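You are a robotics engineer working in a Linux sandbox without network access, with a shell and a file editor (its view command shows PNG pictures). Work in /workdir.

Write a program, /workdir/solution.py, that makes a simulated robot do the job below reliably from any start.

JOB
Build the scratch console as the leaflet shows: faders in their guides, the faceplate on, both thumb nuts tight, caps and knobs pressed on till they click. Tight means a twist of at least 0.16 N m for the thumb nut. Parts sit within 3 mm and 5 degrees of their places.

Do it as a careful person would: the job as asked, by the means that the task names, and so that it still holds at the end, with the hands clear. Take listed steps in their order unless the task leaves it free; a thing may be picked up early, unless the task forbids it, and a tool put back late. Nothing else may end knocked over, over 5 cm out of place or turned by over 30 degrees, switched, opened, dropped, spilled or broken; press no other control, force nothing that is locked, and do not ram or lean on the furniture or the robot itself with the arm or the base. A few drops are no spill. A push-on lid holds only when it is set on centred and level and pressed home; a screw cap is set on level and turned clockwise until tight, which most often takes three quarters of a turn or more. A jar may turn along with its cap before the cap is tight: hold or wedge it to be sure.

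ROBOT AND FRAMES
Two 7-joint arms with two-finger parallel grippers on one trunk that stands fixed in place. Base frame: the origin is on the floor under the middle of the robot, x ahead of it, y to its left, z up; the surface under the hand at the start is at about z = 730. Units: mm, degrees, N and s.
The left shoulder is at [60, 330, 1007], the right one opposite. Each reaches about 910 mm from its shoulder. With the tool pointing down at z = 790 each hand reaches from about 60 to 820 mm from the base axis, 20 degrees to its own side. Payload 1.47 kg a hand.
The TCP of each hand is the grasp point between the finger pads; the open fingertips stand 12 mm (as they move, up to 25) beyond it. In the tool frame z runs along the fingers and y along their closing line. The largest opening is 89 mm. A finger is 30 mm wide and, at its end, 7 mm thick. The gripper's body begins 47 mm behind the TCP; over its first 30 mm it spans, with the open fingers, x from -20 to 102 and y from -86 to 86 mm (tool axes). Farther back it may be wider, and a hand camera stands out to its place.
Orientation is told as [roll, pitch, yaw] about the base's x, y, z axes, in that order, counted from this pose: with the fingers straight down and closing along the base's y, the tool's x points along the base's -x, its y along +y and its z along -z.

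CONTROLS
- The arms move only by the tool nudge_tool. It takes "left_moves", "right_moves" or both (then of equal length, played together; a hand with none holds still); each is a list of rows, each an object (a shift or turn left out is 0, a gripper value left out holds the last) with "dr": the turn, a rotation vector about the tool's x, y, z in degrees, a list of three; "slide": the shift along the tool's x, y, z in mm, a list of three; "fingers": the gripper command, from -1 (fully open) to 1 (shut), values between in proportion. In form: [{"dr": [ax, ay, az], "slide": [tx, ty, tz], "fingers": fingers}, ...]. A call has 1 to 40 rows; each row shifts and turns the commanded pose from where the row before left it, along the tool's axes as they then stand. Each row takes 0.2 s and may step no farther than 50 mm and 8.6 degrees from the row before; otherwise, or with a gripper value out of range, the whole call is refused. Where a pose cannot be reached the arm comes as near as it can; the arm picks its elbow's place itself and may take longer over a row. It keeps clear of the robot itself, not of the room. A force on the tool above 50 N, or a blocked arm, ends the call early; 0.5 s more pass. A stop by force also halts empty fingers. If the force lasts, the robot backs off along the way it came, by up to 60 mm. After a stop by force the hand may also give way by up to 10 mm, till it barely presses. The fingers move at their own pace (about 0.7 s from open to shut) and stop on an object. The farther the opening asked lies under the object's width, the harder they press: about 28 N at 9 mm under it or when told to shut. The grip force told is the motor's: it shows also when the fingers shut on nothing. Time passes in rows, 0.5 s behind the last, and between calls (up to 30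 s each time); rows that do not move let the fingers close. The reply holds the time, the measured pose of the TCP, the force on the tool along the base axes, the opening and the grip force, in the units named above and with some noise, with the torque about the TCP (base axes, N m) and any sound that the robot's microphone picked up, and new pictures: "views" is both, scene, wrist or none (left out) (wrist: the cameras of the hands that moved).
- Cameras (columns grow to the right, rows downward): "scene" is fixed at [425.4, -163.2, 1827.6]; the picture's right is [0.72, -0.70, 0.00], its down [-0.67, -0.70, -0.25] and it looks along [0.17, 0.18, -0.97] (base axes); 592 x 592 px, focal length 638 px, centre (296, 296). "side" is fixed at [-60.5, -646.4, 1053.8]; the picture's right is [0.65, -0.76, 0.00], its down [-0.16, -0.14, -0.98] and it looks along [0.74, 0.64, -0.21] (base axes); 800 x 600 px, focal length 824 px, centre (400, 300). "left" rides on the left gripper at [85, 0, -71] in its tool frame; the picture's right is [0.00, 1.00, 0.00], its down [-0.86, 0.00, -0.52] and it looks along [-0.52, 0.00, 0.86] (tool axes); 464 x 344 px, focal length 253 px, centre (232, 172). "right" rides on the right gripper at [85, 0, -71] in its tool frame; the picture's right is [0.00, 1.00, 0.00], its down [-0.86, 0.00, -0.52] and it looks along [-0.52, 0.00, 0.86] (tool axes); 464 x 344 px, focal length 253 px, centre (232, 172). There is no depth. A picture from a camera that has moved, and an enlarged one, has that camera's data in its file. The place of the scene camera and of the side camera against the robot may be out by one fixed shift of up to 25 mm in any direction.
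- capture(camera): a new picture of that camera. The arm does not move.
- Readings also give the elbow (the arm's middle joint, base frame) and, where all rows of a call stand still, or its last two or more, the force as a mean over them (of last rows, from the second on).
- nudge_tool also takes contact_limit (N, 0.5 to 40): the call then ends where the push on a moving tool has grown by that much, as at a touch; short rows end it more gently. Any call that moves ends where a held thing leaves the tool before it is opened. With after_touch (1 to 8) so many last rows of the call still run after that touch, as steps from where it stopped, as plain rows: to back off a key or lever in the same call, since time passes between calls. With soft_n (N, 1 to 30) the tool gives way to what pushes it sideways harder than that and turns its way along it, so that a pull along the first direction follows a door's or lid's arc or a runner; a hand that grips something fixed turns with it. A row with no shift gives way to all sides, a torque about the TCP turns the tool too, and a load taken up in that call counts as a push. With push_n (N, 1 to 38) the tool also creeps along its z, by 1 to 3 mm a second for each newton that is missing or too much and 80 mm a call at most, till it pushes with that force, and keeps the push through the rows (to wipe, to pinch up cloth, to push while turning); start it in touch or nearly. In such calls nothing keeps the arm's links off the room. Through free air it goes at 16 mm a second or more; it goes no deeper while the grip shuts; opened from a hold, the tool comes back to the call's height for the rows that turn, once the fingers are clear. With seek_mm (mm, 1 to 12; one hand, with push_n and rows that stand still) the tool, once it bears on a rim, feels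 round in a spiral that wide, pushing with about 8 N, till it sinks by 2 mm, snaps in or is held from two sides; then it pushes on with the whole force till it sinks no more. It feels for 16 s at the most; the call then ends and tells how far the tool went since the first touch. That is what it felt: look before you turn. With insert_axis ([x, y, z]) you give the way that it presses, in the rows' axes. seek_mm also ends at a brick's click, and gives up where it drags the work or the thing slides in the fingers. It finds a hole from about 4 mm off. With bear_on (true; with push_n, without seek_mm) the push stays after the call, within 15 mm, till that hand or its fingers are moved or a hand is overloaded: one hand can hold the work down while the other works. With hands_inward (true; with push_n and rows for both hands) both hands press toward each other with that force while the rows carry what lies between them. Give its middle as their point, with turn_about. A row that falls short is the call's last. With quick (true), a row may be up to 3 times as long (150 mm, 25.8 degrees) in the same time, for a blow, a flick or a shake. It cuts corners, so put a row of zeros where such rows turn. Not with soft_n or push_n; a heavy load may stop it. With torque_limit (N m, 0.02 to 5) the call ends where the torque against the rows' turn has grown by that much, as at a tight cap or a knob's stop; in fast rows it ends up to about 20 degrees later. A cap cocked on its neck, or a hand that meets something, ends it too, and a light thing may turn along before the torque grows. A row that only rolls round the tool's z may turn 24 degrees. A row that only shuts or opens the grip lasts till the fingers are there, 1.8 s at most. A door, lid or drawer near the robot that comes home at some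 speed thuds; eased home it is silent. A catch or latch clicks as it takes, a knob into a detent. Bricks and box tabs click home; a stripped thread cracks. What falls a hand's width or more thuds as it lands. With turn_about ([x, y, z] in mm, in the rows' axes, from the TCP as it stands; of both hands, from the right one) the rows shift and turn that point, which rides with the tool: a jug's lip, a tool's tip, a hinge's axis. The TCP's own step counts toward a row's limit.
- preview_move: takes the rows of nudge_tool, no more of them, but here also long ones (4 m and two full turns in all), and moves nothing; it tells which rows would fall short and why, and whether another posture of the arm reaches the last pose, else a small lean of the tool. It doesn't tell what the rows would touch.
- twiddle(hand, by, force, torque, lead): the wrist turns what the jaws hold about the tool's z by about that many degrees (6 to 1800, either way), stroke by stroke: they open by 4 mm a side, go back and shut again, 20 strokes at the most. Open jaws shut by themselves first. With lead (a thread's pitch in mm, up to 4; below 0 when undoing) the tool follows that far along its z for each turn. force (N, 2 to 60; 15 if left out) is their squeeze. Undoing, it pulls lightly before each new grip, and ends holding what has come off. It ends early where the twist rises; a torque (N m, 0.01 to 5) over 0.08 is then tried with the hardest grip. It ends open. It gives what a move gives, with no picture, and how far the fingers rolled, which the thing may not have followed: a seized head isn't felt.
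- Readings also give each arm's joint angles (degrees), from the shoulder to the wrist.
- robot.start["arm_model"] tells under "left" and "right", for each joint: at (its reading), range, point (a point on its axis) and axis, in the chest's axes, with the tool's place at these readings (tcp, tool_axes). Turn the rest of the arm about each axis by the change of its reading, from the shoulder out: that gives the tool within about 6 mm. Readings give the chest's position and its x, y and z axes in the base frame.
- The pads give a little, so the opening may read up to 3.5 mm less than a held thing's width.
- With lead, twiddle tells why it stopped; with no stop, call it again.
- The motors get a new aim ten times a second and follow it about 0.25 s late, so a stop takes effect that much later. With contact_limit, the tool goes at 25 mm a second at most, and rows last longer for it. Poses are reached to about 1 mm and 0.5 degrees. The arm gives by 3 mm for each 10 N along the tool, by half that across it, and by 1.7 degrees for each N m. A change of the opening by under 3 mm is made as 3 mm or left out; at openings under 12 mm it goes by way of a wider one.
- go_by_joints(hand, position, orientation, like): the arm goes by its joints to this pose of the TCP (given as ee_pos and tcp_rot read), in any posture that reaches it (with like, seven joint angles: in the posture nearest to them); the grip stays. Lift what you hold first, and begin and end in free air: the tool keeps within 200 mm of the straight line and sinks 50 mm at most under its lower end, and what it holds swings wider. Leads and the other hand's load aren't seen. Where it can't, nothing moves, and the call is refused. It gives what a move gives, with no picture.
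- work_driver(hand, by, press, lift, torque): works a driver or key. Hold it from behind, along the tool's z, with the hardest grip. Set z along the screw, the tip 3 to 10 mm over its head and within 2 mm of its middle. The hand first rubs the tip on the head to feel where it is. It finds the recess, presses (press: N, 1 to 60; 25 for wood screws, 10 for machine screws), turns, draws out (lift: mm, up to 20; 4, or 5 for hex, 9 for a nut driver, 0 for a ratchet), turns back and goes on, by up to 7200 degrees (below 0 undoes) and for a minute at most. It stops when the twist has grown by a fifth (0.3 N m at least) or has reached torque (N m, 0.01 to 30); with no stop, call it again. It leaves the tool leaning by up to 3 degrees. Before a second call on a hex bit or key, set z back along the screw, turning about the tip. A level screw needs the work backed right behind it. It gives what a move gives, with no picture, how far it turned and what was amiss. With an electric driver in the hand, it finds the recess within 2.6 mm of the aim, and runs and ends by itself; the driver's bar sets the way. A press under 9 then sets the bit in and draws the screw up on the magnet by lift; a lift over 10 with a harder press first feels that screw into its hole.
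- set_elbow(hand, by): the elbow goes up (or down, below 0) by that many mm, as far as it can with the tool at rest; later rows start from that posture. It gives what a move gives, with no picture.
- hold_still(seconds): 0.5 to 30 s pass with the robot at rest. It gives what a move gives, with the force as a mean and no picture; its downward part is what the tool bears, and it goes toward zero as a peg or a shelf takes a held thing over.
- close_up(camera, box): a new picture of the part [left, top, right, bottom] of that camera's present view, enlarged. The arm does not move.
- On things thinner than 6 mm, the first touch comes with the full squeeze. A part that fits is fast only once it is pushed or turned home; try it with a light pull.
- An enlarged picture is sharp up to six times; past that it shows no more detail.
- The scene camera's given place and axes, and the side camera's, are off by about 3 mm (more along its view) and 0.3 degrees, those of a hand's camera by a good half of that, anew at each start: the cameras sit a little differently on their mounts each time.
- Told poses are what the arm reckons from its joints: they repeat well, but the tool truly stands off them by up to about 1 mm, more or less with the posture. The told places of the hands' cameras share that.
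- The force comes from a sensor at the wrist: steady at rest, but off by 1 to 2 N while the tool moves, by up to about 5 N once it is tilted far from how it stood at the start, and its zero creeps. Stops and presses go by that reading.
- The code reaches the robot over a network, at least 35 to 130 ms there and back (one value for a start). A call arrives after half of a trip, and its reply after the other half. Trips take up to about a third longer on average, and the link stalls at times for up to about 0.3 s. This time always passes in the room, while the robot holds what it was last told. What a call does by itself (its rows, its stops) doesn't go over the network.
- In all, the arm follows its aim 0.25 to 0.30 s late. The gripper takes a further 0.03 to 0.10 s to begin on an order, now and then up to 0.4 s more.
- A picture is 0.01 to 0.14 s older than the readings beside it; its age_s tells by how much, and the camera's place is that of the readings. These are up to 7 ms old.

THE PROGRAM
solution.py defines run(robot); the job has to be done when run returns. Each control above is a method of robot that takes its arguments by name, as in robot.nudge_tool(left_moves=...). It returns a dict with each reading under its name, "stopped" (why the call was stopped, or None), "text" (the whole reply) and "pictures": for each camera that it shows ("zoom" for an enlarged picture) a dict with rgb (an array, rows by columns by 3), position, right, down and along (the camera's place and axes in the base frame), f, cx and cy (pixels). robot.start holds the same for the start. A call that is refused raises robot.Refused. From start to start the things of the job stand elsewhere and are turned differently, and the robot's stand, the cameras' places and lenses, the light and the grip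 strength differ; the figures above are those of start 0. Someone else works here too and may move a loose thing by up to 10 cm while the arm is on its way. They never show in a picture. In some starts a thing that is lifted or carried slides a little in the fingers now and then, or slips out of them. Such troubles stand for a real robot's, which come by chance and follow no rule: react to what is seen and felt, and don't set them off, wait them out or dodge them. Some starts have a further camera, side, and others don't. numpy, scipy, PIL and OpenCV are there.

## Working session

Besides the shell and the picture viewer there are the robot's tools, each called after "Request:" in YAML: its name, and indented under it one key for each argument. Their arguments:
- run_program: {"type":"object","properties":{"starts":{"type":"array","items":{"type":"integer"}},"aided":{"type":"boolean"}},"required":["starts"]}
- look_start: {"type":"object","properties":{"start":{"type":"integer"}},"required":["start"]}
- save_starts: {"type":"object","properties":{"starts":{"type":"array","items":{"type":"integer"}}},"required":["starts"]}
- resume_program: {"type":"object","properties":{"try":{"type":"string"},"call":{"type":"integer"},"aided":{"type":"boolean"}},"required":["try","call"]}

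Start 0 reads:
clock: 0.0
left_ee_pos: [376.8, 107.4, 1068.9]
left_tcp_rot: [0.0, 0.1, 0.2]
left_ft_force: [0.0, 0.0, 0.0]
left_torque: [0.0, 0.0, 0.0]
left_opening: 88.8
left_finger_force: 0.1
left_joint angles: [51.4, -18.3, -13.7, 118.2, -4.3, 79.7, -140.7]
left_elbow: [42.0, 372.1, 1300.9]
right_ee_pos: [395.5, -241.1, 1072.3]
right_tcp_rot: [0.0, -0.1, 0.0]
right_ft_force: [0.0, 0.0, 0.0]
right_torque: [0.0, 0.0, 0.0]
right_opening: 88.8
right_finger_force: 0.1
right_joint angles: [76.0, -39.8, -42.9, 122.8, -25.9, 88.7, -138.9]
right_elbow: [57.2, -492.2, 1257.0]
chest position: [0.1, 0.2, 1006.9]
chest axes: [[1.0, 0.0004, 0.0], [-0.0004, 1.0, 0.0], [0.0, 0.0, 1.0]]
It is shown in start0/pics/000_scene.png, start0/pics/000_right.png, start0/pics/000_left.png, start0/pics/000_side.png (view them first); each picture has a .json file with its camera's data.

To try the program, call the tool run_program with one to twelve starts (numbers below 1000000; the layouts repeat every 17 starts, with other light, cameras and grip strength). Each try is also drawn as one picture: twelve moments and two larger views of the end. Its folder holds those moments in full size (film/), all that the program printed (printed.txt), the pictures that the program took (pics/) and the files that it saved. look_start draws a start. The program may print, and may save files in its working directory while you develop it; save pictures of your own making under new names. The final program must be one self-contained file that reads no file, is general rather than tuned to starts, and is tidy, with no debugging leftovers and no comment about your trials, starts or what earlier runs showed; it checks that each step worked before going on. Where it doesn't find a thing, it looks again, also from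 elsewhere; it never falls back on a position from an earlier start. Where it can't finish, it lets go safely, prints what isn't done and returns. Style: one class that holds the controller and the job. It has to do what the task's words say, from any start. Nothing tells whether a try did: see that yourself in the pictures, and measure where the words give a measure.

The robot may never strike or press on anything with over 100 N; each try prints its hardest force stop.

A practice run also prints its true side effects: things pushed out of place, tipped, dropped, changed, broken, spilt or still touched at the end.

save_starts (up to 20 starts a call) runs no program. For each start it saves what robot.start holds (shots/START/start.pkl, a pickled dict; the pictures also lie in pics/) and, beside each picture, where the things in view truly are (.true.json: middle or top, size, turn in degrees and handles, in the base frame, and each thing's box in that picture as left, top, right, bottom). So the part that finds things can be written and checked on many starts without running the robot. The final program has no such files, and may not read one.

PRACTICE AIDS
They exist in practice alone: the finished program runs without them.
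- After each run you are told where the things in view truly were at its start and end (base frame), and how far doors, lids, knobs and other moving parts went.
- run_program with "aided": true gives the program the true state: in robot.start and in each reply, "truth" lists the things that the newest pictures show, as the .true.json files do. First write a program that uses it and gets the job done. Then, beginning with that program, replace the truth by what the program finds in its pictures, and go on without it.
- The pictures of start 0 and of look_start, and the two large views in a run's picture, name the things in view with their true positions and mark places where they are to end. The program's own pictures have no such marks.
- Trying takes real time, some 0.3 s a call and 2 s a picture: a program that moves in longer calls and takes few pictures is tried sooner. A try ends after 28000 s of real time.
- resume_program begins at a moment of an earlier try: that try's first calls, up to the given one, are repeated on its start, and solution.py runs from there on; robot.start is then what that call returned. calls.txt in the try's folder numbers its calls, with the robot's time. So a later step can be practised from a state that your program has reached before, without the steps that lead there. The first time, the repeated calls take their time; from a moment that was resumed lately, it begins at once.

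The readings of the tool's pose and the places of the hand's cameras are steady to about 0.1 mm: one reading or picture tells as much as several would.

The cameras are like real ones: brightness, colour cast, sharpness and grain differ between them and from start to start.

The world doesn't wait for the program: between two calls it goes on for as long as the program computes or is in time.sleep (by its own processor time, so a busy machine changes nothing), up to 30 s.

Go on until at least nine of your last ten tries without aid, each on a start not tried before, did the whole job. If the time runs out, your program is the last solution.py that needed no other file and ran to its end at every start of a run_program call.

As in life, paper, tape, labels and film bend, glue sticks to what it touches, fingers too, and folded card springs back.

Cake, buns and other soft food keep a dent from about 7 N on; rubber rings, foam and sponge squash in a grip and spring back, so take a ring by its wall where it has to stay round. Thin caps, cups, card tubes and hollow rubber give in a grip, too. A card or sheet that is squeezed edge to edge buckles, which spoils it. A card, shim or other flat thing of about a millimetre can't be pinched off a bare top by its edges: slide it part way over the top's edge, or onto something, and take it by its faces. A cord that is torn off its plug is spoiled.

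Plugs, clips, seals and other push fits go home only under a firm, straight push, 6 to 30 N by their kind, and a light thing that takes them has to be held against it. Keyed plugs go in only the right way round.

```bash
cd /workdir; ls -laR . | head -60; for f in start0/pics/*.json; do echo $f; cat $f; echo; done; nproc; free -g; python3 --version
```

```text
.:
total 16
drwxr-xr-x  4 agent agent 4096 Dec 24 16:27 .
drwxr-xr-x 22 root  root  4096 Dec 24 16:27 ..
drwxr-xr-x  2 agent agent 4096 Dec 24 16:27 pics
drwxr-xr-x  3 agent agent 4096 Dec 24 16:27 start0

./pics:
total 8
drwxr-xr-x 2 agent agent 4096 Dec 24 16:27 .
drwxr-xr-x 4 agent agent 4096 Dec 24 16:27 ..

./start0:
total 12
drwxr-xr-x 3 agent agent 4096 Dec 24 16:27 .
drwxr-xr-x 4 agent agent 4096 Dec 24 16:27 ..
drwxr-xr-x 2 agent agent 4096 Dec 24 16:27 pics

./start0/pics:
total 1620
drwxr-xr-x 2 agent agent   4096 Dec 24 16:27 .
drwxr-xr-x 3 agent agent   4096 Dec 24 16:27 ..
-rw-r--r-- 1 agent agent    193 Jan  1  1970 000_left.json
-rw-r--r-- 1 agent agent 200361 Jan  1  1970 000_left.png
-rw-r--r-- 1 agent agent    194 Jan  1  1970 000_right.json
-rw-r--r-- 1 agent agent 241085 Jan  1  1970 000_right.png
-rw-r--r-- 1 agent agent    196 Jan  1  1970 000_scene.json
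-rw-r--r-- 1 agent agent 472671 Jan  1  1970 000_scene.png
-rw-r--r-- 1 agent agent    195 Jan  1  1970 000_side.json
-rw-r--r-- 1 agent agent 713333 Jan  1  1970 000_side.png
start0/pics/000_left.json
{"position": [292.7, 106.2, 1140.0], "right": [-0.0012, 1.0, 0.0012], "down": [0.8574, 0.0004, 0.5146], "along": [0.5146, 0.0016, -0.8574], "f": 253.2, "cx": 232.0, "cy": 172.0, "age_s": 0.045}
start0/pics/000_right.json
{"position": [309.6, -240.6, 1142.9], "right": [0.0028, 1.0, 0.0018], "down": [0.8563, -0.0033, 0.5165], "along": [0.5165, 0.0001, -0.8563], "f": 253.2, "cx": 232.0, "cy": 172.0, "age_s": 0.025}
start0/pics/000_scene.json
{"position": [425.4, -163.2, 1827.6], "right": [0.7187, -0.6953, 0.0], "down": [-0.6738, -0.6964, -0.2469], "along": [0.1717, 0.1775, -0.969], "f": 638.1, "cx": 296.0, "cy": 296.0, "age_s": 0.048}
start0/pics/000_side.json
{"position": [-60.5, -646.4, 1053.8], "right": [0.6505, -0.7595, 0.0], "down": [-0.1618, -0.1386, -0.977], "along": [0.7421, 0.6355, -0.213], "f": 824.2, "cx": 400.0, "cy": 300.0, "age_s": 0.039}
2
               total        used        free      shared  buff/cache   available
Mem:               3           0           3           0           0           3
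Swap:              0           0           0
Python 3.13.15
```

View /workdir/start0/pics/000_scene.png

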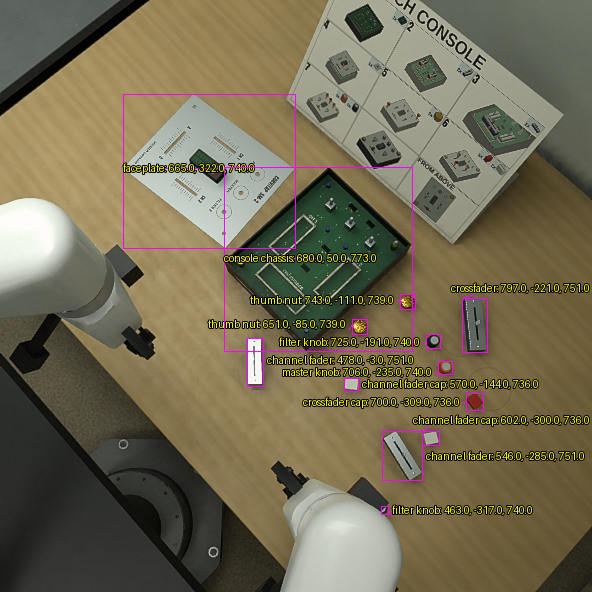

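View /workdir/start0/pics/000_right.png

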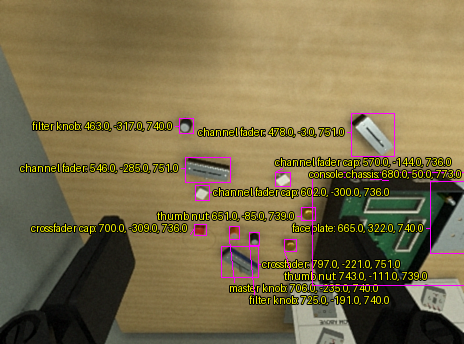

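View /workdir/start0/pics/000_left.png

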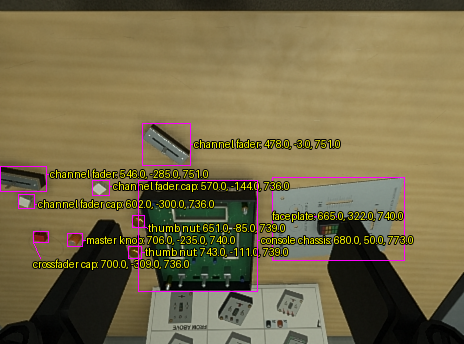

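View /workdir/start0/pics/000_side.png

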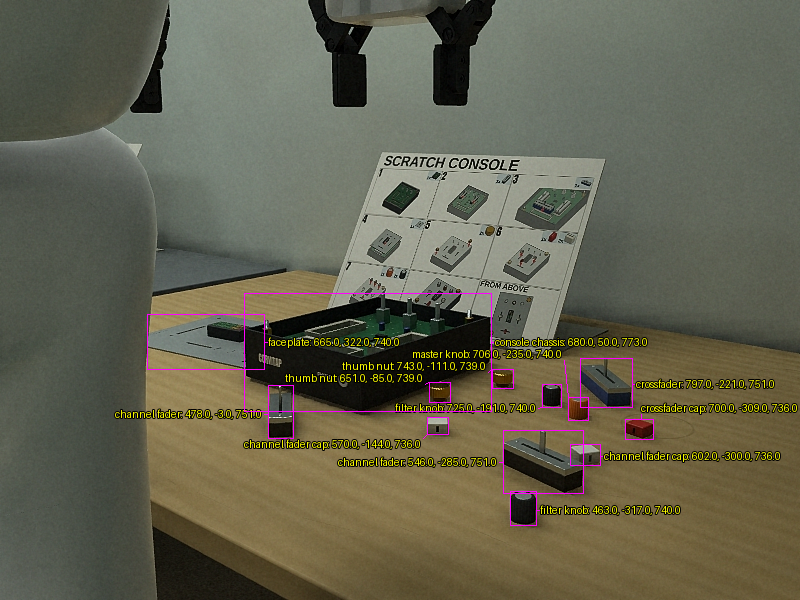

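Request:
save_starts:
  starts: [0,1,2,3,4,5,6,7,8,9,10,11,12,13,14,15,16]

```text
shots/0: start.pkl, pics/000_scene.true.json, pics/000_right.true.json, pics/000_left.true.json, pics/000_side.true.json
shots/1: start.pkl, pics/000_scene.true.json, pics/000_right.true.json, pics/000_left.true.json, pics/000_side.true.json
shots/2: start.pkl, pics/000_scene.true.json, pics/000_right.true.json, pics/000_left.true.json, pics/000_side.true.json
shots/3: start.pkl, pics/000_scene.true.json, pics/000_right.true.json, pics/000_left.true.json, pics/000_side.true.json
shots/4: start.pkl, pics/000_scene.true.json, pics/000_right.true.json, pics/000_left.true.json, pics/000_side.true.json
shots/5: start.pkl, pics/000_scene.true.json, pics/000_right.true.json, pics/000_left.true.json, pics/000_side.true.json
shots/6: start.pkl, pics/000_scene.true.json, pics/000_right.true.json, pics/000_left.true.json, pics/000_side.true.json
shots/7: start.pkl, pics/000_scene.true.json, pics/000_right.true.json, pics/000_left.true.json, pics/000_side.true.json
shots/8: start.pkl, pics/000_scene.true.json, pics/000_right.true.json, pics/000_left.true.json, pics/000_side.true.json
shots/9: start.pkl, pics/000_scene.true.json, pics/000_right.true.json, pics/000_left.true.json, pics/000_side.true.json
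shots/10: start.pkl, pics/000_scene.true.json, pics/000_right.true.json, pics/000_left.true.json, pics/000_side.true.json
shots/11: start.pkl, pics/000_scene.true.json, pics/000_right.true.json, pics/000_left.true.json, pics/000_side.true.json
shots/12: start.pkl, pics/000_scene.true.json, pics/000_right.true.json, pics/000_left.true.json, pics/000_side.true.json
shots/13: start.pkl, pics/000_scene.true.json, pics/000_right.true.json, pics/000_left.true.json, pics/000_side.true.json
shots/14: start.pkl, pics/000_scene.true.json, pics/000_right.true.json, pics/000_left.true.json, pics/000_side.true.json
shots/15: start.pkl, pics/000_scene.true.json, pics/000_right.true.json, pics/000_left.true.json, pics/000_side.true.json
shots/16: start.pkl, pics/000_scene.true.json, pics/000_right.true.json, pics/000_left.true.json, pics/000_side.true.json
```

```bash
cd /workdir; ls -R shots/0; cat shots/0/pics/000_scene.true.json; echo; python3 -c "
import pickle
d=pickle.load(open('shots/0/start.pkl','rb'))
for k,v in d.items():
    if k=='pictures':
        for c,p in v.items(): print(c,{a:(b if a!='rgb' else b.shape) for a,b in p.items()})
    else: print(k,':',v)
"; pip list 2>/dev/null
```

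```text
shots/0:
pics
start.pkl

shots/0/pics:
000_left.json
000_left.png
000_left.true.json
000_right.json
000_right.png
000_right.true.json
000_scene.json
000_scene.png
000_scene.true.json
000_side.json
000_side.png
000_side.true.json
{"time_s": 0.0, "things": [{"name": "channel fader", "centre": [546.0, -285.0, 751.0], "size": [24.0, 78.0, 43.0], "yaw": 167.0, "tilt": 0, "foot_top_z": [730.0, 773.0], "box": [382, 431, 422, 480]}, {"name": "channel fader", "centre": [478.0, -3.0, 751.0], "size": [24.0, 78.0, 43.0], "yaw": -42.0, "tilt": 0, "foot_top_z": [730.0, 773.0], "box": [247, 338, 263, 386]}, {"name": "crossfader", "centre": [797.0, -221.0, 751.0], "size": [28.0, 92.0, 43.0], "yaw": -42.0, "tilt": 0, "foot_top_z": [730.0, 773.0], "box": [462, 298, 487, 352]}, {"name": "faceplate", "centre": [665.0, 322.0, 740.0], "size": [200.0, 250.0, 20.0], "yaw": -173.0, "tilt": 0, "foot_top_z": [730.0, 750.0], "box": [123, 94, 295, 248]}, {"name": "channel fader cap", "centre": [570.0, -144.0, 736.0], "size": [22.0, 12.0, 19.0], "yaw": 129.0, "tilt": 90, "foot_top_z": [730.0, 742.0], "box": [344, 378, 358, 391]}, {"name": "channel fader cap", "centre": [602.0, -300.0, 736.0], "size": [22.0, 12.0, 19.0], "yaw": 147.0, "tilt": 90, "foot_top_z": [730.0, 742.0], "box": [422, 431, 439, 445]}, {"name": "crossfader cap", "centre": [700.0, -309.0, 736.0], "size": [22.0, 12.0, 19.0], "yaw": 80.0, "tilt": 90, "foot_top_z": [730.0, 742.0], "box": [466, 393, 483, 410]}, {"name": "thumb nut", "centre": [651.0, -85.0, 739.0], "size": [24.0, 24.0, 18.0], "yaw": 5.0, "tilt": 0, "foot_top_z": [730.0, 748.0], "box": [352, 319, 367, 334]}, {"name": "thumb nut", "centre": [743.0, -111.0, 739.0], "size": [24.0, 24.0, 18.0], "yaw": -20.0, "tilt": 0, "foot_top_z": [730.0, 748.0], "box": [400, 294,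 415, 309]}, {"name": "filter knob", "centre": [463.0, -317.0, 740.0], "size": [21.0, 21.0, 20.0], "yaw": -91.0, "tilt": 0, "foot_top_z": [730.0, 750.0], "box": [381, 506, 388, 514]}, {"name": "master knob", "centre": [706.0, -235.0, 740.0], "size": [21.0, 21.0, 20.0], "yaw": -176.0, "tilt": 0, "foot_top_z": [730.0, 750.0], "box": [438, 361, 452, 374]}, {"name": "filter knob", "centre": [725.0, -191.0, 740.0], "size": [21.0, 21.0, 20.0], "yaw": 47.0, "tilt": 0, "foot_top_z": [730.0, 750.0], "box": [426, 334, 440, 348]}, {"name": "console chassis", "centre": [680.0, 50.0, 773.0], "size": [200.0, 250.0, 86.0], "yaw": -90.0, "tilt": 0, "foot_top_z": [730.0, 816.0], "box": [224, 167, 412, 351]}]}
stopped : None
text : clock: 0.0
left_ee_pos: [376.8, 107.4, 1068.9]
left_tcp_rot: [0.0, 0.1, 0.2]
left_ft_force: [0.0, 0.0, 0.0]
left_torque: [0.0, 0.0, 0.0]
left_opening: 88.8
left_finger_force: 0.1
left_joint angles: [51.4, -18.3, -13.7, 118.2, -4.3, 79.7, -140.7]
left_elbow: [42.0, 372.1, 1300.9]
right_ee_pos: [395.5, -241.1, 1072.3]
right_tcp_rot: [0.0, -0.1, 0.0]
right_ft_force: [0.0, 0.0, 0.0]
right_torque: [0.0, 0.0, 0.0]
right_opening: 88.8
right_finger_force: 0.1
right_joint angles: [76.0, -39.8, -42.9, 122.8, -25.9, 88.7, -138.9]
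right_elbow: [57.2, -492.2, 1257.0]
chest position: [0.1, 0.2, 1006.9]
chest axes: [[1.0, 0.0004, 0.0], [-0.0004, 1.0, 0.0], [0.0, 0.0, 1.0]]
clock : 0.0
left_ee_pos : [376.8, 107.4, 1068.9]
left_tcp_rot : [0.0, 0.1, 0.2]
left_ft_force : [0.0, 0.0, 0.0]
left_torque : [0.0, 0.0, 0.0]
left_opening : 88.8
left_finger_force : 0.1
left_joint angles : [51.4, -18.3, -13.7, 118.2, -4.3, 79.7, -140.7]
left_elbow : [42.0, 372.1, 1300.9]
right_ee_pos : [395.5, -241.1, 1072.3]
right_tcp_rot : [0.0, -0.1, 0.0]
right_ft_force : [0.0, 0.0, 0.0]
right_torque : [0.0, 0.0, 0.0]
right_opening : 88.8
right_finger_force : 0.1
right_joint angles : [76.0, -39.8, -42.9, 122.8, -25.9, 88.7, -138.9]
right_elbow : [57.2, -492.2, 1257.0]
chest position : [0.1, 0.2, 1006.9]
chest axes : [[1.0, 0.0004, 0.0], [-0.0004, 1.0, 0.0], [0.0, 0.0, 1.0]]
scene {'position': array([ 425.4, -163.2, 1827.6]), 'right': array([ 0.7187, -0.6953,  0.    ]), 'down': array([-0.6738, -0.6964, -0.2469]), 'along': array([ 0.1717,  0.1775, -0.969 ]), 'f': 638.1, 'cx': 296.0, 'cy': 296.0, 'age_s': 0.048, 'rgb': (592, 592, 3)}
right {'position': array([ 309.6, -240.6, 1142.9]), 'right': array([0.0028, 1.    , 0.0018]), 'down': array([ 0.8563, -0.0033,  0.5165]), 'along': array([ 5.165e-01,  1.000e-04, -8.563e-01]), 'f': 253.2, 'cx': 232.0, 'cy': 172.0, 'age_s': 0.025, 'rgb': (344, 464, 3)}
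left {'position': array([ 292.7,  106.2, 1140. ]), 'right': array([-0.0012,  1.    ,  0.0012]), 'down': array([8.574e-01, 4.000e-04, 5.146e-01]), 'along': array([ 0.5146,  0.0016, -0.8574]), 'f': 253.2, 'cx': 232.0, 'cy': 172.0, 'age_s': 0.045, 'rgb': (344, 464, 3)}
side {'position': array([ -60.5, -646.4, 1053.8]), 'right': array([ 0.6505, -0.7595,  0.    ]), 'down': array([-0.1618, -0.1386, -0.977 ]), 'along': array([ 0.7421,  0.6355, -0.213 ]), 'f': 824.2, 'cx': 400.0, 'cy': 300.0, 'age_s': 0.039, 'rgb': (600, 800, 3)}
arm_model : {'left': {'at': [51.39, -18.34, -13.71, 118.2, -4.32, 79.74, -140.7], 'range': [[-175.0, 175.0], [-116.0, 118.0], [-175.0, 175.0], [-3.0, 181.0], [-175.0, 175.0], [-95.0, 178.0], [-175.0, 175.0]], 'point': [[60.0, 330.0, 0.0], [60.0, 330.0, 0.0], [2.5, 402.1, 278.1], [42.4, 372.0, 294.2], [318.2, 155.1, 308.9], [318.2, 155.1, 308.9], [377.0, 107.2, 211.8]], 'axis': [[0.0, 0.0, -1.0], [0.7814, 0.624, 0.0], [0.1964, -0.2459, -0.9492], [0.6188, 0.782, -0.0746], [-0.7631, 0.621, 0.179], [0.6311, 0.7757, -0.0005], [0.001, -0.0002, 1.0]], 'slides': [False, False, False, False, False, False, False], 'tcp': [376.9, 107.2, 62.0], 'tool_axes': [[-1.0, -0.0029, 0.001], [-0.0029, 1.0, 0.0002], [-0.001, 0.0002, -1.0]]}, 'right': {'at': [75.98, -39.83, -42.87, 122.8, -25.86, 88.7, -138.85], 'range': [[-175.0, 175.0], [-116.0, 118.0], [-175.0, 175.0], [-3.0, 181.0], [-175.0, 175.0], [-95.0, 178.0], [-175.0, 175.0]], 'point': [[60.0, -330.0, 0.0], [60.0, -330.0, 0.0], [14.5, -512.1, 225.0], [56.3, -492.0, 249.7], [337.7, -291.5, 312.0], [337.7, -291.5, 312.0], [395.1, -241.5, 215.1]], 'axis': [[0.0, 0.0, 1.0], [-0.9702, 0.2423, 0.0], [-0.1552, -0.6214, 0.768], [-0.5845, 0.6845, 0.4357], [0.7535, 0.6571, -0.0215], [-0.6572, 0.7537, -0.0003], [0.0012, 0.0006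, -1.0]], 'slides': [False, False, False, False, False, False, False], 'tcp': [395.3, -241.4, 65.3], 'tool_axes': [[-1.0, 0.001, -0.0012], [0.001, 1.0, 0.0006], [0.0012, 0.0006, -1.0]]}}
```

```bash
cd /workdir; python3 -c "
import json,glob,pickle
for s in range(17):
    d=pickle.load(open(f'shots/{s}/start.pkl','rb'))
    print('== start',s, list(d['pictures'].keys()), d['left_ee_pos'], d['right_ee_pos'], d['chest position'], d['pictures']['scene']['position'], d['pictures']['scene']['f'], d['pictures']['left']['f'],d['pictures']['right']['f'], d['pictures']['scene']['rgb'].shape)
    seen={}
    for f in sorted(glob.glob(f'shots/{s}/pics/*.true.json')):
        for t in json.load(open(f))['things']:
            seen[(t['name'],tuple(t['centre']))]=t
    for k in sorted(seen):
        t=seen[k]; print('   ',t['name'],t['centre'],t['yaw'],t['tilt'],t['foot_top_z'], {a:b for a,b in t.items() if a not in ('name','centre','yaw','tilt','foot_top_z','box','size')} or '')
"; python3 -c "import cv2,scipy,numpy,PIL;print(cv2.__version__,scipy.__version__,numpy.__version__,PIL.__version__)"; python3 -c "import matplotlib"; python3 -c "import mujoco"
```

```text
== start 0 ['scene', 'right', 'left', 'side'] [376.8, 107.4, 1068.9] [395.5, -241.1, 1072.3] [0.1, 0.2, 1006.9] [ 425.4 -163.2 1827.6] 638.1 253.2 253.2 (592, 592, 3)
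    channel fader [478.0, -3.0, 751.0] -42.0 0 [730.0, 773.0] 
    channel fader [546.0, -285.0, 751.0] 167.0 0 [730.0, 773.0] 
    channel fader cap [570.0, -144.0, 736.0] 129.0 90 [730.0, 742.0] 
    channel fader cap [602.0, -300.0, 736.0] 147.0 90 [730.0, 742.0] 
    console chassis [680.0, 50.0, 773.0] -90.0 0 [730.0, 816.0] 
    crossfader [797.0, -221.0, 751.0] -42.0 0 [730.0, 773.0] 
    crossfader cap [700.0, -309.0, 736.0] 80.0 90 [730.0, 742.0] 
    faceplate [665.0, 322.0, 740.0] -173.0 0 [730.0, 750.0] 
    filter knob [463.0, -317.0, 740.0] -91.0 0 [730.0, 750.0] 
    filter knob [725.0, -191.0, 740.0] 47.0 0 [730.0, 750.0] 
    master knob [706.0, -235.0, 740.0] -176.0 0 [730.0, 750.0] 
    thumb nut [651.0, -85.0, 739.0] 5.0 0 [730.0, 748.0] 
    thumb nut [743.0, -111.0, 739.0] -20.0 0 [730.0, 748.0] 
== start 1 ['scene', 'right', 'left', 'side'] [415.3, 203.9, 1080.4] [601.7, -222.3, 987.2] [-0.0, -0.1, 1007.0] [ 201.1 -787.2 1129.4] 513.3 253.2 253.2 (592, 592, 3)
    channel fader [464.0, -356.0, 751.0] -172.0 0 [730.0, 773.0] 
    channel fader [503.0, 110.0, 751.0] 1.0 0 [730.0, 773.0] 
    channel fader cap [559.0, -224.0, 736.0] 10.0 90 [730.0, 742.0] 
    channel fader cap [710.0, -160.0, 736.0] -75.0 90 [730.0, 742.0] 
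    console chassis [680.0, 50.0, 773.0] -90.0 0 [730.0, 816.0] 
    crossfader [683.0, -272.0, 751.0] 25.0 0 [730.0, 773.0] 
    crossfader cap [454.0, -104.0, 736.0] -148.0 90 [730.0, 742.0] 
    faceplate [714.0, 415.0, 740.0] 125.0 0 [730.0, 750.0] 
    filter knob [439.0, -47.0, 740.0] 41.0 0 [730.0, 750.0] 
    filter knob [580.0, -323.0, 740.0] -29.0 0 [730.0, 750.0] 
    master knob [638.0, -190.0, 740.0] 125.0 0 [730.0, 750.0] 
    thumb nut [630.0, -359.0, 739.0] -8.0 0 [730.0, 748.0] 
    thumb nut [857.0, -283.0, 739.0] 118.0 0 [730.0, 748.0] 
== start 2 ['scene', 'right', 'left', 'side'] [443.8, 131.8, 1052.3] [383.0, -260.2, 1095.2] [0.1, 0.1, 1006.9] [ 567.1   84.4 1820.4] 673.9 253.2 253.2 (592, 592, 3)
    channel fader [427.0, -237.0, 751.0] 107.0 0 [730.0, 773.0] 
    channel fader [529.0, -217.0, 751.0] -40.0 0 [730.0, 773.0] 
    channel fader cap [701.0, -474.0, 736.0] -27.0 90 [730.0, 742.0] 
    channel fader cap [727.0, -180.0, 736.0] 99.0 90 [730.0, 742.0] 
    console chassis [580.0, -50.0, 773.0] -90.0 0 [730.0, 816.0] 
    crossfader [598.0, -306.0, 751.0] -106.0 0 [730.0, 773.0] 
    crossfader cap [714.0, -235.0, 736.0] 11.0 90 [730.0, 742.0] 
    faceplate [462.0, 211.0, 740.0] 99.0 0 [730.0, 750.0] 
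    filter knob [468.0, -338.0, 740.0] 40.0 0 [730.0, 750.0] 
    filter knob [603.0, -201.0, 740.0] 145.0 0 [730.0, 750.0] 
    master knob [407.0, -139.0, 740.0] 51.0 0 [730.0, 750.0] 
    thumb nut [347.0, -453.0, 739.0] -107.0 0 [730.0, 748.0] 
    thumb nut [714.0, -413.0, 739.0] -95.0 0 [730.0, 748.0] 
== start 3 ['scene', 'right', 'left', 'side'] [424.1, 183.6, 1005.8] [434.1, -161.1, 1044.3] [-0.2, -0.2, 1007.1] [ 214.3  457.2 2142.4] 783.6 253.2 253.2 (592, 592, 3)
    channel fader [624.0, -210.0, 751.0] -163.0 0 [730.0, 773.0] 
    channel fader [718.0, -178.0, 751.0] -17.0 0 [730.0, 773.0] 
    channel fader cap [530.0, -279.0, 736.0] -127.0 90 [730.0, 742.0] 
    channel fader cap [532.0, -179.0, 736.0] -137.0 90 [730.0, 742.0] 
    console chassis [630.0, 0.0, 773.0] -90.0 0 [730.0, 816.0] 
    crossfader [771.0, -281.0, 751.0] 94.0 0 [730.0, 773.0] 
    crossfader cap [425.0, -34.0, 736.0] -138.0 90 [730.0, 742.0] 
    faceplate [534.0, 310.0, 740.0] 54.0 0 [730.0, 750.0] 
    filter knob [421.0, -224.0, 740.0] -6.0 0 [730.0, 750.0] 
    filter knob [838.0, -58.0, 740.0] 56.0 0 [730.0, 750.0] 
    master knob [823.0, -355.0, 740.0] -150.0 0 [730.0, 750.0] 
    thumb nut [337.0, -142.0, 739.0] 31.0 0 [730.0, 748.0] 
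    thumb nut [589.0, -330.0, 739.0] -18.0 0 [730.0, 748.0] 
== start 4 ['scene', 'right', 'left', 'side'] [613.6, 242.1, 988.2] [431.8, -165.9, 1031.4] [0.0, 0.1, 1007.1] [ 307.8  230.4 1805. ] 637.1 253.2 253.2 (592, 592, 3)
    channel fader [451.0, -93.0, 751.0] -54.0 0 [730.0, 773.0] 
    channel fader [505.0, -212.0, 751.0] 95.0 0 [730.0, 773.0] 
    channel fader cap [523.0, -325.0, 736.0] 95.0 90 [730.0, 742.0] 
    channel fader cap [629.0, -352.0, 736.0] -132.0 90 [730.0, 742.0] 
    console chassis [680.0, 50.0, 773.0] -90.0 0 [730.0, 816.0] 
    crossfader [744.0, -414.0, 751.0] 90.0 0 [730.0, 773.0] 
    crossfader cap [784.0, -338.0, 736.0] -102.0 90 [730.0, 742.0] 
    faceplate [611.0, 312.0, 740.0] -81.0 0 [730.0, 750.0] 
    filter knob [574.0, -134.0, 740.0] 164.0 0 [730.0, 750.0] 
    filter knob [584.0, -254.0, 740.0] -21.0 0 [730.0, 750.0] 
    master knob [481.0, -278.0, 740.0] -48.0 0 [730.0, 750.0] 
    thumb nut [599.0, -193.0, 739.0] 65.0 0 [730.0, 748.0] 
    thumb nut [720.0, -253.0, 739.0] 137.0 0 [730.0, 748.0] 
== start 5 ['scene', 'right', 'left', 'side'] [462.0, 27.3, 990.4] [392.6, -244.4, 1072.7] [0.1, -0.1, 1007.0] [ 796.3  938.6 1715. ] 766.0 253.2 253.2 (592, 592, 3)
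    channel fader [610.0, -296.0, 751.0] -85.0 0 [730.0, 773.0] 
    channel fader [727.0, -283.0, 751.0] -71.0 0 [730.0, 773.0] 
    channel fader cap [486.0, 79.0, 736.0] 75.0 90 [730.0, 742.0] 
    channel fader cap [737.0, -149.0, 736.0] -43.0 90 [730.0, 742.0] 
    console chassis [580.0, -50.0, 773.0] -90.0 0 [730.0, 816.0] 
    crossfader [477.0, -227.0, 751.0] 22.0 0 [730.0, 773.0] 
    crossfader cap [569.0, -240.0, 736.0] 167.0 90 [730.0, 742.0] 
    faceplate [638.0, 292.0, 740.0] 171.0 0 [730.0, 750.0] 
    filter knob [568.0, -509.0, 740.0] -66.0 0 [730.0, 750.0] 
    filter knob [614.0, -386.0, 740.0] -139.0 0 [730.0, 750.0] 
    master knob [414.0, -222.0, 740.0] -131.0 0 [730.0, 750.0] 
    thumb nut [491.0, -531.0, 739.0] -35.0 0 [730.0, 748.0] 
    thumb nut [547.0, -346.0, 739.0] -116.0 0 [730.0, 748.0] 
== start 6 ['scene', 'right', 'left', 'side'] [462.9, -1.1, 1054.1] [421.4, -327.8, 1054.9] [-0.1, 0.1, 1007.1] [ 645.9 -156.8 1887.8] 594.9 253.2 253.2 (592, 592, 3)
    channel fader [676.0, -454.0, 751.0] 74.0 0 [730.0, 773.0] 
    channel fader [725.0, -327.0, 751.0] 45.0 0 [730.0, 773.0] 
    channel fader cap [391.0, -300.0, 736.0] -173.0 90 [730.0, 742.0] 
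    channel fader cap [557.0, -215.0, 736.0] -65.0 90 [730.0, 742.0] 
    console chassis [630.0, -50.0, 773.0] -90.0 0 [730.0, 816.0] 
    crossfader [715.0, -527.0, 751.0] 69.0 0 [730.0, 773.0] 
    crossfader cap [470.0, -416.0, 736.0] -170.0 90 [730.0, 742.0] 
    faceplate [635.0, 250.0, 740.0] 19.0 0 [730.0, 750.0] 
    filter knob [504.0, -491.0, 740.0] -128.0 0 [730.0, 750.0] 
    filter knob [558.0, -265.0, 740.0] -160.0 0 [730.0, 750.0] 
    master knob [338.0, -178.0, 740.0] 49.0 0 [730.0, 750.0] 
    thumb nut [570.0, -322.0, 739.0] 161.0 0 [730.0, 748.0] 
    thumb nut [578.0, -367.0, 739.0] 84.0 0 [730.0, 748.0] 
== start 7 ['scene', 'right', 'left', 'side'] [461.1, 269.0, 1012.6] [436.4, -153.0, 988.3] [0.0, 0.0, 1006.9] [ 403.6 -602.3 1435.3] 476.1 253.2 253.2 (592, 592, 3)
    channel fader [670.0, -84.0, 751.0] -26.0 0 [730.0, 773.0] 
    channel fader [791.0, -77.0, 751.0] -102.0 0 [730.0, 773.0] 
    channel fader cap [558.0, -277.0, 736.0] -10.0 90 [730.0, 742.0] 
    channel fader cap [563.0, -220.0, 736.0] -97.0 90 [730.0, 742.0] 
    console chassis [680.0, 100.0, 773.0] -90.0 0 [730.0, 816.0] 
    crossfader [671.0, -178.0, 751.0] 117.0 0 [730.0, 773.0] 
    crossfader cap [407.0, 51.0, 736.0] 110.0 90 [730.0, 742.0] 
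    faceplate [689.0, 437.0, 740.0] -128.0 0 [730.0, 750.0] 
    filter knob [594.0, -71.0, 740.0] -178.0 0 [730.0, 750.0] 
    filter knob [759.0, -174.0, 740.0] -142.0 0 [730.0, 750.0] 
    master knob [811.0, -198.0, 740.0] -150.0 0 [730.0, 750.0] 
    thumb nut [533.0, -64.0, 739.0] -72.0 0 [730.0, 748.0] 
    thumb nut [727.0, -246.0, 739.0] 2.0 0 [730.0, 748.0] 
== start 8 ['scene', 'right', 'left', 'side'] [453.6, 92.2, 1036.7] [375.2, -271.3, 1083.8] [-0.1, -0.1, 1007.2] [ 321.2 -803.5 1502.2] 555.2 253.2 253.2 (592, 592, 3)
    channel fader [724.0, -421.0, 751.0] 145.0 0 [730.0, 773.0] 
    channel fader [730.0, -199.0, 751.0] -72.0 0 [730.0, 773.0] 
    channel fader cap [450.0, -301.0, 736.0] -114.0 90 [730.0, 742.0] 
    channel fader cap [519.0, 89.0, 736.0] -54.0 90 [730.0, 742.0] 
    console chassis [580.0, -50.0, 773.0] -90.0 0 [730.0, 816.0] 
    crossfader [482.0, -548.0, 751.0] -90.0 0 [730.0, 773.0] 
    crossfader cap [520.0, -250.0, 736.0] 70.0 90 [730.0, 742.0] 
    faceplate [580.0, 287.0, 740.0] 56.0 0 [730.0, 750.0] 
    filter knob [475.0, -218.0, 740.0] 164.0 0 [730.0, 750.0] 
    filter knob [652.0, -244.0, 740.0] 25.0 0 [730.0, 750.0] 
    master knob [402.0, -166.0, 740.0] -118.0 0 [730.0, 750.0] 
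    thumb nut [286.0, -97.0, 739.0] -44.0 0 [730.0, 748.0] 
    thumb nut [394.0, -254.0, 739.0] -23.0 0 [730.0, 748.0] 
== start 9 ['scene', 'right', 'left', 'side'] [389.0, 40.8, 1094.4] [382.5, -260.4, 1093.5] [-0.0, 0.1, 1007.2] [ 748.6 -206.7 1794.9] 538.7 253.2 253.2 (592, 592, 3)
    channel fader [425.0, -326.0, 751.0] 134.0 0 [730.0, 773.0] 
    channel fader [534.0, -412.0, 751.0] -46.0 0 [730.0, 773.0] 
    channel fader cap [456.0, -479.0, 736.0] 55.0 90 [730.0, 742.0] 
    channel fader cap [520.0, -272.0, 736.0] -55.0 90 [730.0, 742.0] 
    console chassis [580.0, -50.0, 773.0] -90.0 0 [730.0, 816.0] 
    crossfader [631.0, -349.0, 751.0] 44.0 0 [730.0, 773.0] 
    crossfader cap [612.0, -519.0, 736.0] -168.0 90 [730.0, 742.0] 
    faceplate [389.0, 192.0, 740.0] 84.0 0 [730.0, 750.0] 
    filter knob [416.0, -29.0, 740.0] 37.0 0 [730.0, 750.0] 
    filter knob [782.0, -290.0, 740.0] -87.0 0 [730.0, 750.0] 
    master knob [617.0, -476.0, 740.0] -114.0 0 [730.0, 750.0] 
    thumb nut [398.0, -121.0, 739.0] -134.0 0 [730.0, 748.0] 
    thumb nut [449.0, -251.0, 739.0] -24.0 0 [730.0, 748.0] 
== start 10 ['scene', 'right', 'left', 'side'] [365.3, 141.5, 1084.6] [419.9, -194.2, 1069.1] [0.2, 0.1, 1007.0] [ 322.2   75.4 1807.9] 654.6 253.2 253.2 (592, 592, 3)
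    channel fader [640.0, -300.0, 751.0] 65.0 0 [730.0, 773.0] 
    channel fader [688.0, -108.0, 751.0] 140.0 0 [730.0, 773.0] 
    channel fader cap [589.0, -136.0, 736.0] -128.0 90 [730.0, 742.0] 
    channel fader cap [697.0, -187.0, 736.0] 58.0 90 [730.0, 742.0] 
    console chassis [580.0, 50.0, 773.0] -90.0 0 [730.0, 816.0] 
    crossfader [379.0, -322.0, 751.0] -172.0 0 [730.0, 773.0] 
    crossfader cap [487.0, -120.0, 736.0] 103.0 90 [730.0, 742.0] 
    faceplate [484.0, 337.0, 740.0] -11.0 0 [730.0, 750.0] 
    filter knob [541.0, -126.0, 740.0] -61.0 0 [730.0, 750.0] 
    filter knob [558.0, -262.0, 740.0] -101.0 0 [730.0, 750.0] 
    master knob [422.0, -207.0, 740.0] 44.0 0 [730.0, 750.0] 
    thumb nut [554.0, -206.0, 739.0] 27.0 0 [730.0, 748.0] 
    thumb nut [638.0, -215.0, 739.0] 126.0 0 [730.0, 748.0] 
== start 11 ['scene', 'right', 'left', 'side'] [425.2, 351.0, 1011.1] [476.1, -130.6, 1049.4] [-0.1, -0.1, 1006.9] [ 306.2  205.4 1883.4] 647.9 253.2 253.2 (592, 592, 3)
    channel fader [508.0, -68.0, 751.0] 178.0 0 [730.0, 773.0] 
    channel fader [614.0, -209.0, 751.0] 109.0 0 [730.0, 773.0] 
    channel fader cap [567.0, -114.0, 736.0] 71.0 90 [730.0, 742.0] 
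    channel fader cap [718.0, -191.0, 736.0] 36.0 90 [730.0, 742.0] 
    console chassis [630.0, 100.0, 773.0] -90.0 0 [730.0, 816.0] 
    crossfader [730.0, -321.0, 751.0] 134.0 0 [730.0, 773.0] 
    crossfader cap [424.0, 132.0, 736.0] 67.0 90 [730.0, 742.0] 
    faceplate [589.0, 449.0, 740.0] -57.0 0 [730.0, 750.0] 
    filter knob [748.0, -51.0, 740.0] 118.0 0 [730.0, 750.0] 
    filter knob [797.0, 26.0, 740.0] 166.0 0 [730.0, 750.0] 
    master knob [521.0, -305.0, 740.0] -50.0 0 [730.0, 750.0] 
    thumb nut [413.0, 2.0, 739.0] 108.0 0 [730.0, 748.0] 
    thumb nut [701.0, -94.0, 739.0] -72.0 0 [730.0, 748.0] 
== start 12 ['scene', 'right', 'left', 'side'] [450.4, 105.4, 1003.3] [420.5, -193.4, 1058.9] [0.0, -0.0, 1007.0] [ 908.7 -511.1 1630.1] 594.5 253.2 253.2 (592, 592, 3)
    channel fader [644.0, -450.0, 751.0] -14.0 0 [730.0, 773.0] 
    channel fader [645.0, -194.0, 751.0] 66.0 0 [730.0, 773.0] 
    channel fader cap [531.0, -268.0, 736.0] 51.0 90 [730.0, 742.0] 
    channel fader cap [535.0, -140.0, 736.0] 154.0 90 [730.0, 742.0] 
    console chassis [580.0, 0.0, 773.0] -90.0 0 [730.0, 816.0] 
    crossfader [671.0, -334.0, 751.0] -39.0 0 [730.0, 773.0] 
    crossfader cap [592.0, -267.0, 736.0] 131.0 90 [730.0, 742.0] 
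    faceplate [561.0, 328.0, 740.0] -154.0 0 [730.0, 750.0] 
    filter knob [475.0, -429.0, 740.0] -8.0 0 [730.0, 750.0] 
    filter knob [512.0, -218.0, 740.0] 90.0 0 [730.0, 750.0] 
    master knob [418.0, -6.0, 740.0] 4.0 0 [730.0, 750.0] 
    thumb nut [404.0, -221.0, 739.0] -126.0 0 [730.0, 748.0] 
    thumb nut [570.0, -219.0, 739.0] -156.0 0 [730.0, 748.0] 
== start 13 ['scene', 'right', 'left', 'side'] [381.6, 88.9, 1058.4] [452.5, -296.6, 1045.6] [0.0, -0.1, 1007.0] [ 396.9 -792.9 1391.7] 586.4 253.2 253.2 (592, 592, 3)
    channel fader [649.0, -276.0, 751.0] 138.0 0 [730.0, 773.0] 
    channel fader [778.0, -310.0, 751.0] 7.0 0 [730.0, 773.0] 
    channel fader cap [583.0, -137.0, 736.0] -24.0 90 [730.0, 742.0] 
    channel fader cap [609.0, -181.0, 736.0] 8.0 90 [730.0, 742.0] 
    console chassis [630.0, 0.0, 773.0] -90.0 0 [730.0, 816.0] 
    crossfader [542.0, -427.0, 751.0] 109.0 0 [730.0, 773.0] 
    crossfader cap [564.0, -341.0, 736.0] 10.0 90 [730.0, 742.0] 
    faceplate [559.0, 298.0, 740.0] -98.0 0 [730.0, 750.0] 
    filter knob [511.0, -145.0, 740.0] 66.0 0 [730.0, 750.0] 
    filter knob [652.0, -177.0, 740.0] -62.0 0 [730.0, 750.0] 
    master knob [425.0, -94.0, 740.0] -22.0 0 [730.0, 750.0] 
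    thumb nut [544.0, -255.0, 739.0] 176.0 0 [730.0, 748.0] 
    thumb nut [837.0, -358.0, 739.0] -46.0 0 [730.0, 748.0] 
== start 14 ['scene', 'right', 'left', 'side'] [482.9, 89.6, 1012.8] [456.7, -256.4, 992.2] [-0.1, 0.0, 1006.8] [ 732.9  -20.3 1822.9] 599.0 253.2 253.2 (592, 592, 3)
    channel fader [634.0, -181.0, 751.0] 175.0 0 [730.0, 773.0] 
    channel fader [756.0, -258.0, 751.0] -111.0 0 [730.0, 773.0] 
    channel fader cap [567.0, -234.0, 736.0] -91.0 90 [730.0, 742.0] 
    channel fader cap [868.0, -198.0, 736.0] 78.0 90 [730.0, 742.0] 
    console chassis [680.0, 0.0, 773.0] -90.0 0 [730.0, 816.0] 
    crossfader [691.0, -388.0, 751.0] 5.0 0 [730.0, 773.0] 
    crossfader cap [676.0, -276.0, 736.0] 54.0 90 [730.0, 742.0] 
    faceplate [705.0, 289.0, 740.0] 127.0 0 [730.0, 750.0] 
    filter knob [447.0, -234.0, 740.0] -158.0 0 [730.0, 750.0] 
    filter knob [744.0, -316.0, 740.0] -139.0 0 [730.0, 750.0] 
    master knob [854.0, -103.0, 740.0] 28.0 0 [730.0, 750.0] 
    thumb nut [614.0, -291.0, 739.0] 94.0 0 [730.0, 748.0] 
    thumb nut [766.0, -145.0, 739.0] 106.0 0 [730.0, 748.0] 
== start 15 ['scene', 'right', 'left', 'side'] [440.1, 143.7, 1027.8] [424.1, -184.5, 1031.7] [0.1, -0.0, 1007.1] [ 308.  -785.5 1900.5] 813.3 253.2 253.2 (592, 592, 3)
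    channel fader [459.0, -155.0, 751.0] 57.0 0 [730.0, 773.0] 
    channel fader [612.0, -87.0, 751.0] 90.0 0 [730.0, 773.0] 
    channel fader cap [412.0, -259.0, 736.0] 158.0 90 [730.0, 742.0] 
    channel fader cap [694.0, -185.0, 736.0] -54.0 90 [730.0, 742.0] 
    console chassis [580.0, 50.0, 773.0] -90.0 0 [730.0, 816.0] 
    crossfader [362.0, -118.0, 751.0] 140.0 0 [730.0, 773.0] 
    crossfader cap [434.0, -96.0, 736.0] -95.0 90 [730.0, 742.0] 
    faceplate [588.0, 352.0, 740.0] -147.0 0 [730.0, 750.0] 
    filter knob [356.0, -286.0, 740.0] 40.0 0 [730.0, 750.0] 
    filter knob [517.0, -81.0, 740.0] -159.0 0 [730.0, 750.0] 
    master knob [611.0, -399.0, 740.0] 112.0 0 [730.0, 750.0] 
    thumb nut [487.0, -304.0, 739.0] 1.0 0 [730.0, 748.0] 
    thumb nut [529.0, -257.0, 739.0] 117.0 0 [730.0, 748.0] 
== start 16 ['scene', 'right', 'left', 'side'] [421.4, 191.5, 1026.7] [356.8, -162.5, 1091.5] [0.1, 0.0, 1006.9] [ 254.6 -574.8 1556.9] 573.1 253.2 253.2 (592, 592, 3)
    channel fader [448.0, -95.0, 751.0] -100.0 0 [730.0, 773.0] 
    channel fader [588.0, -163.0, 751.0] 119.0 0 [730.0, 773.0] 
    channel fader cap [688.0, -83.0, 736.0] 7.0 90 [730.0, 742.0] 
    channel fader cap [716.0, -176.0, 736.0] -138.0 90 [730.0, 742.0] 
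    console chassis [580.0, 50.0, 773.0] -90.0 0 [730.0, 816.0] 
    crossfader [381.0, -326.0, 751.0] -89.0 0 [730.0, 773.0] 
    crossfader cap [668.0, -315.0, 736.0] 174.0 90 [730.0, 742.0] 
    faceplate [613.0, 391.0, 740.0] -99.0 0 [730.0, 750.0] 
    filter knob [348.0, -203.0, 740.0] 115.0 0 [730.0, 750.0] 
    filter knob [544.0, -220.0, 740.0] 1.0 0 [730.0, 750.0] 
    master knob [626.0, -101.0, 740.0] -79.0 0 [730.0, 750.0] 
    thumb nut [467.0, -316.0, 739.0] -145.0 0 [730.0, 748.0] 
    thumb nut [653.0, -233.0, 739.0] 100.0 0 [730.0, 748.0] 
4.12.0 1.16.1 2.3.5 12.3.0Traceback (most recent call last):
  File "<string>", line 1, in <module>
    import matplotlib
ModuleNotFoundError: No module named 'matplotlib'
```

```bash
cd /workdir; mkdir -p tmp; python3 -c "
from PIL import Image
import numpy as np
ims=[Image.open(f'shots/{s}/pics/000_scene.png').convert('RGB') for s in range(17)]
for k in range(0,17,6):
    W=Image.new('RGB',(592*3,592*2))
    for i,im in enumerate(ims[k:k+6]): W.paste(im,((i%3)*592,(i//3)*592))
    W.save(f'tmp/sc{k}.png')
"
```

```text
(no output)
```

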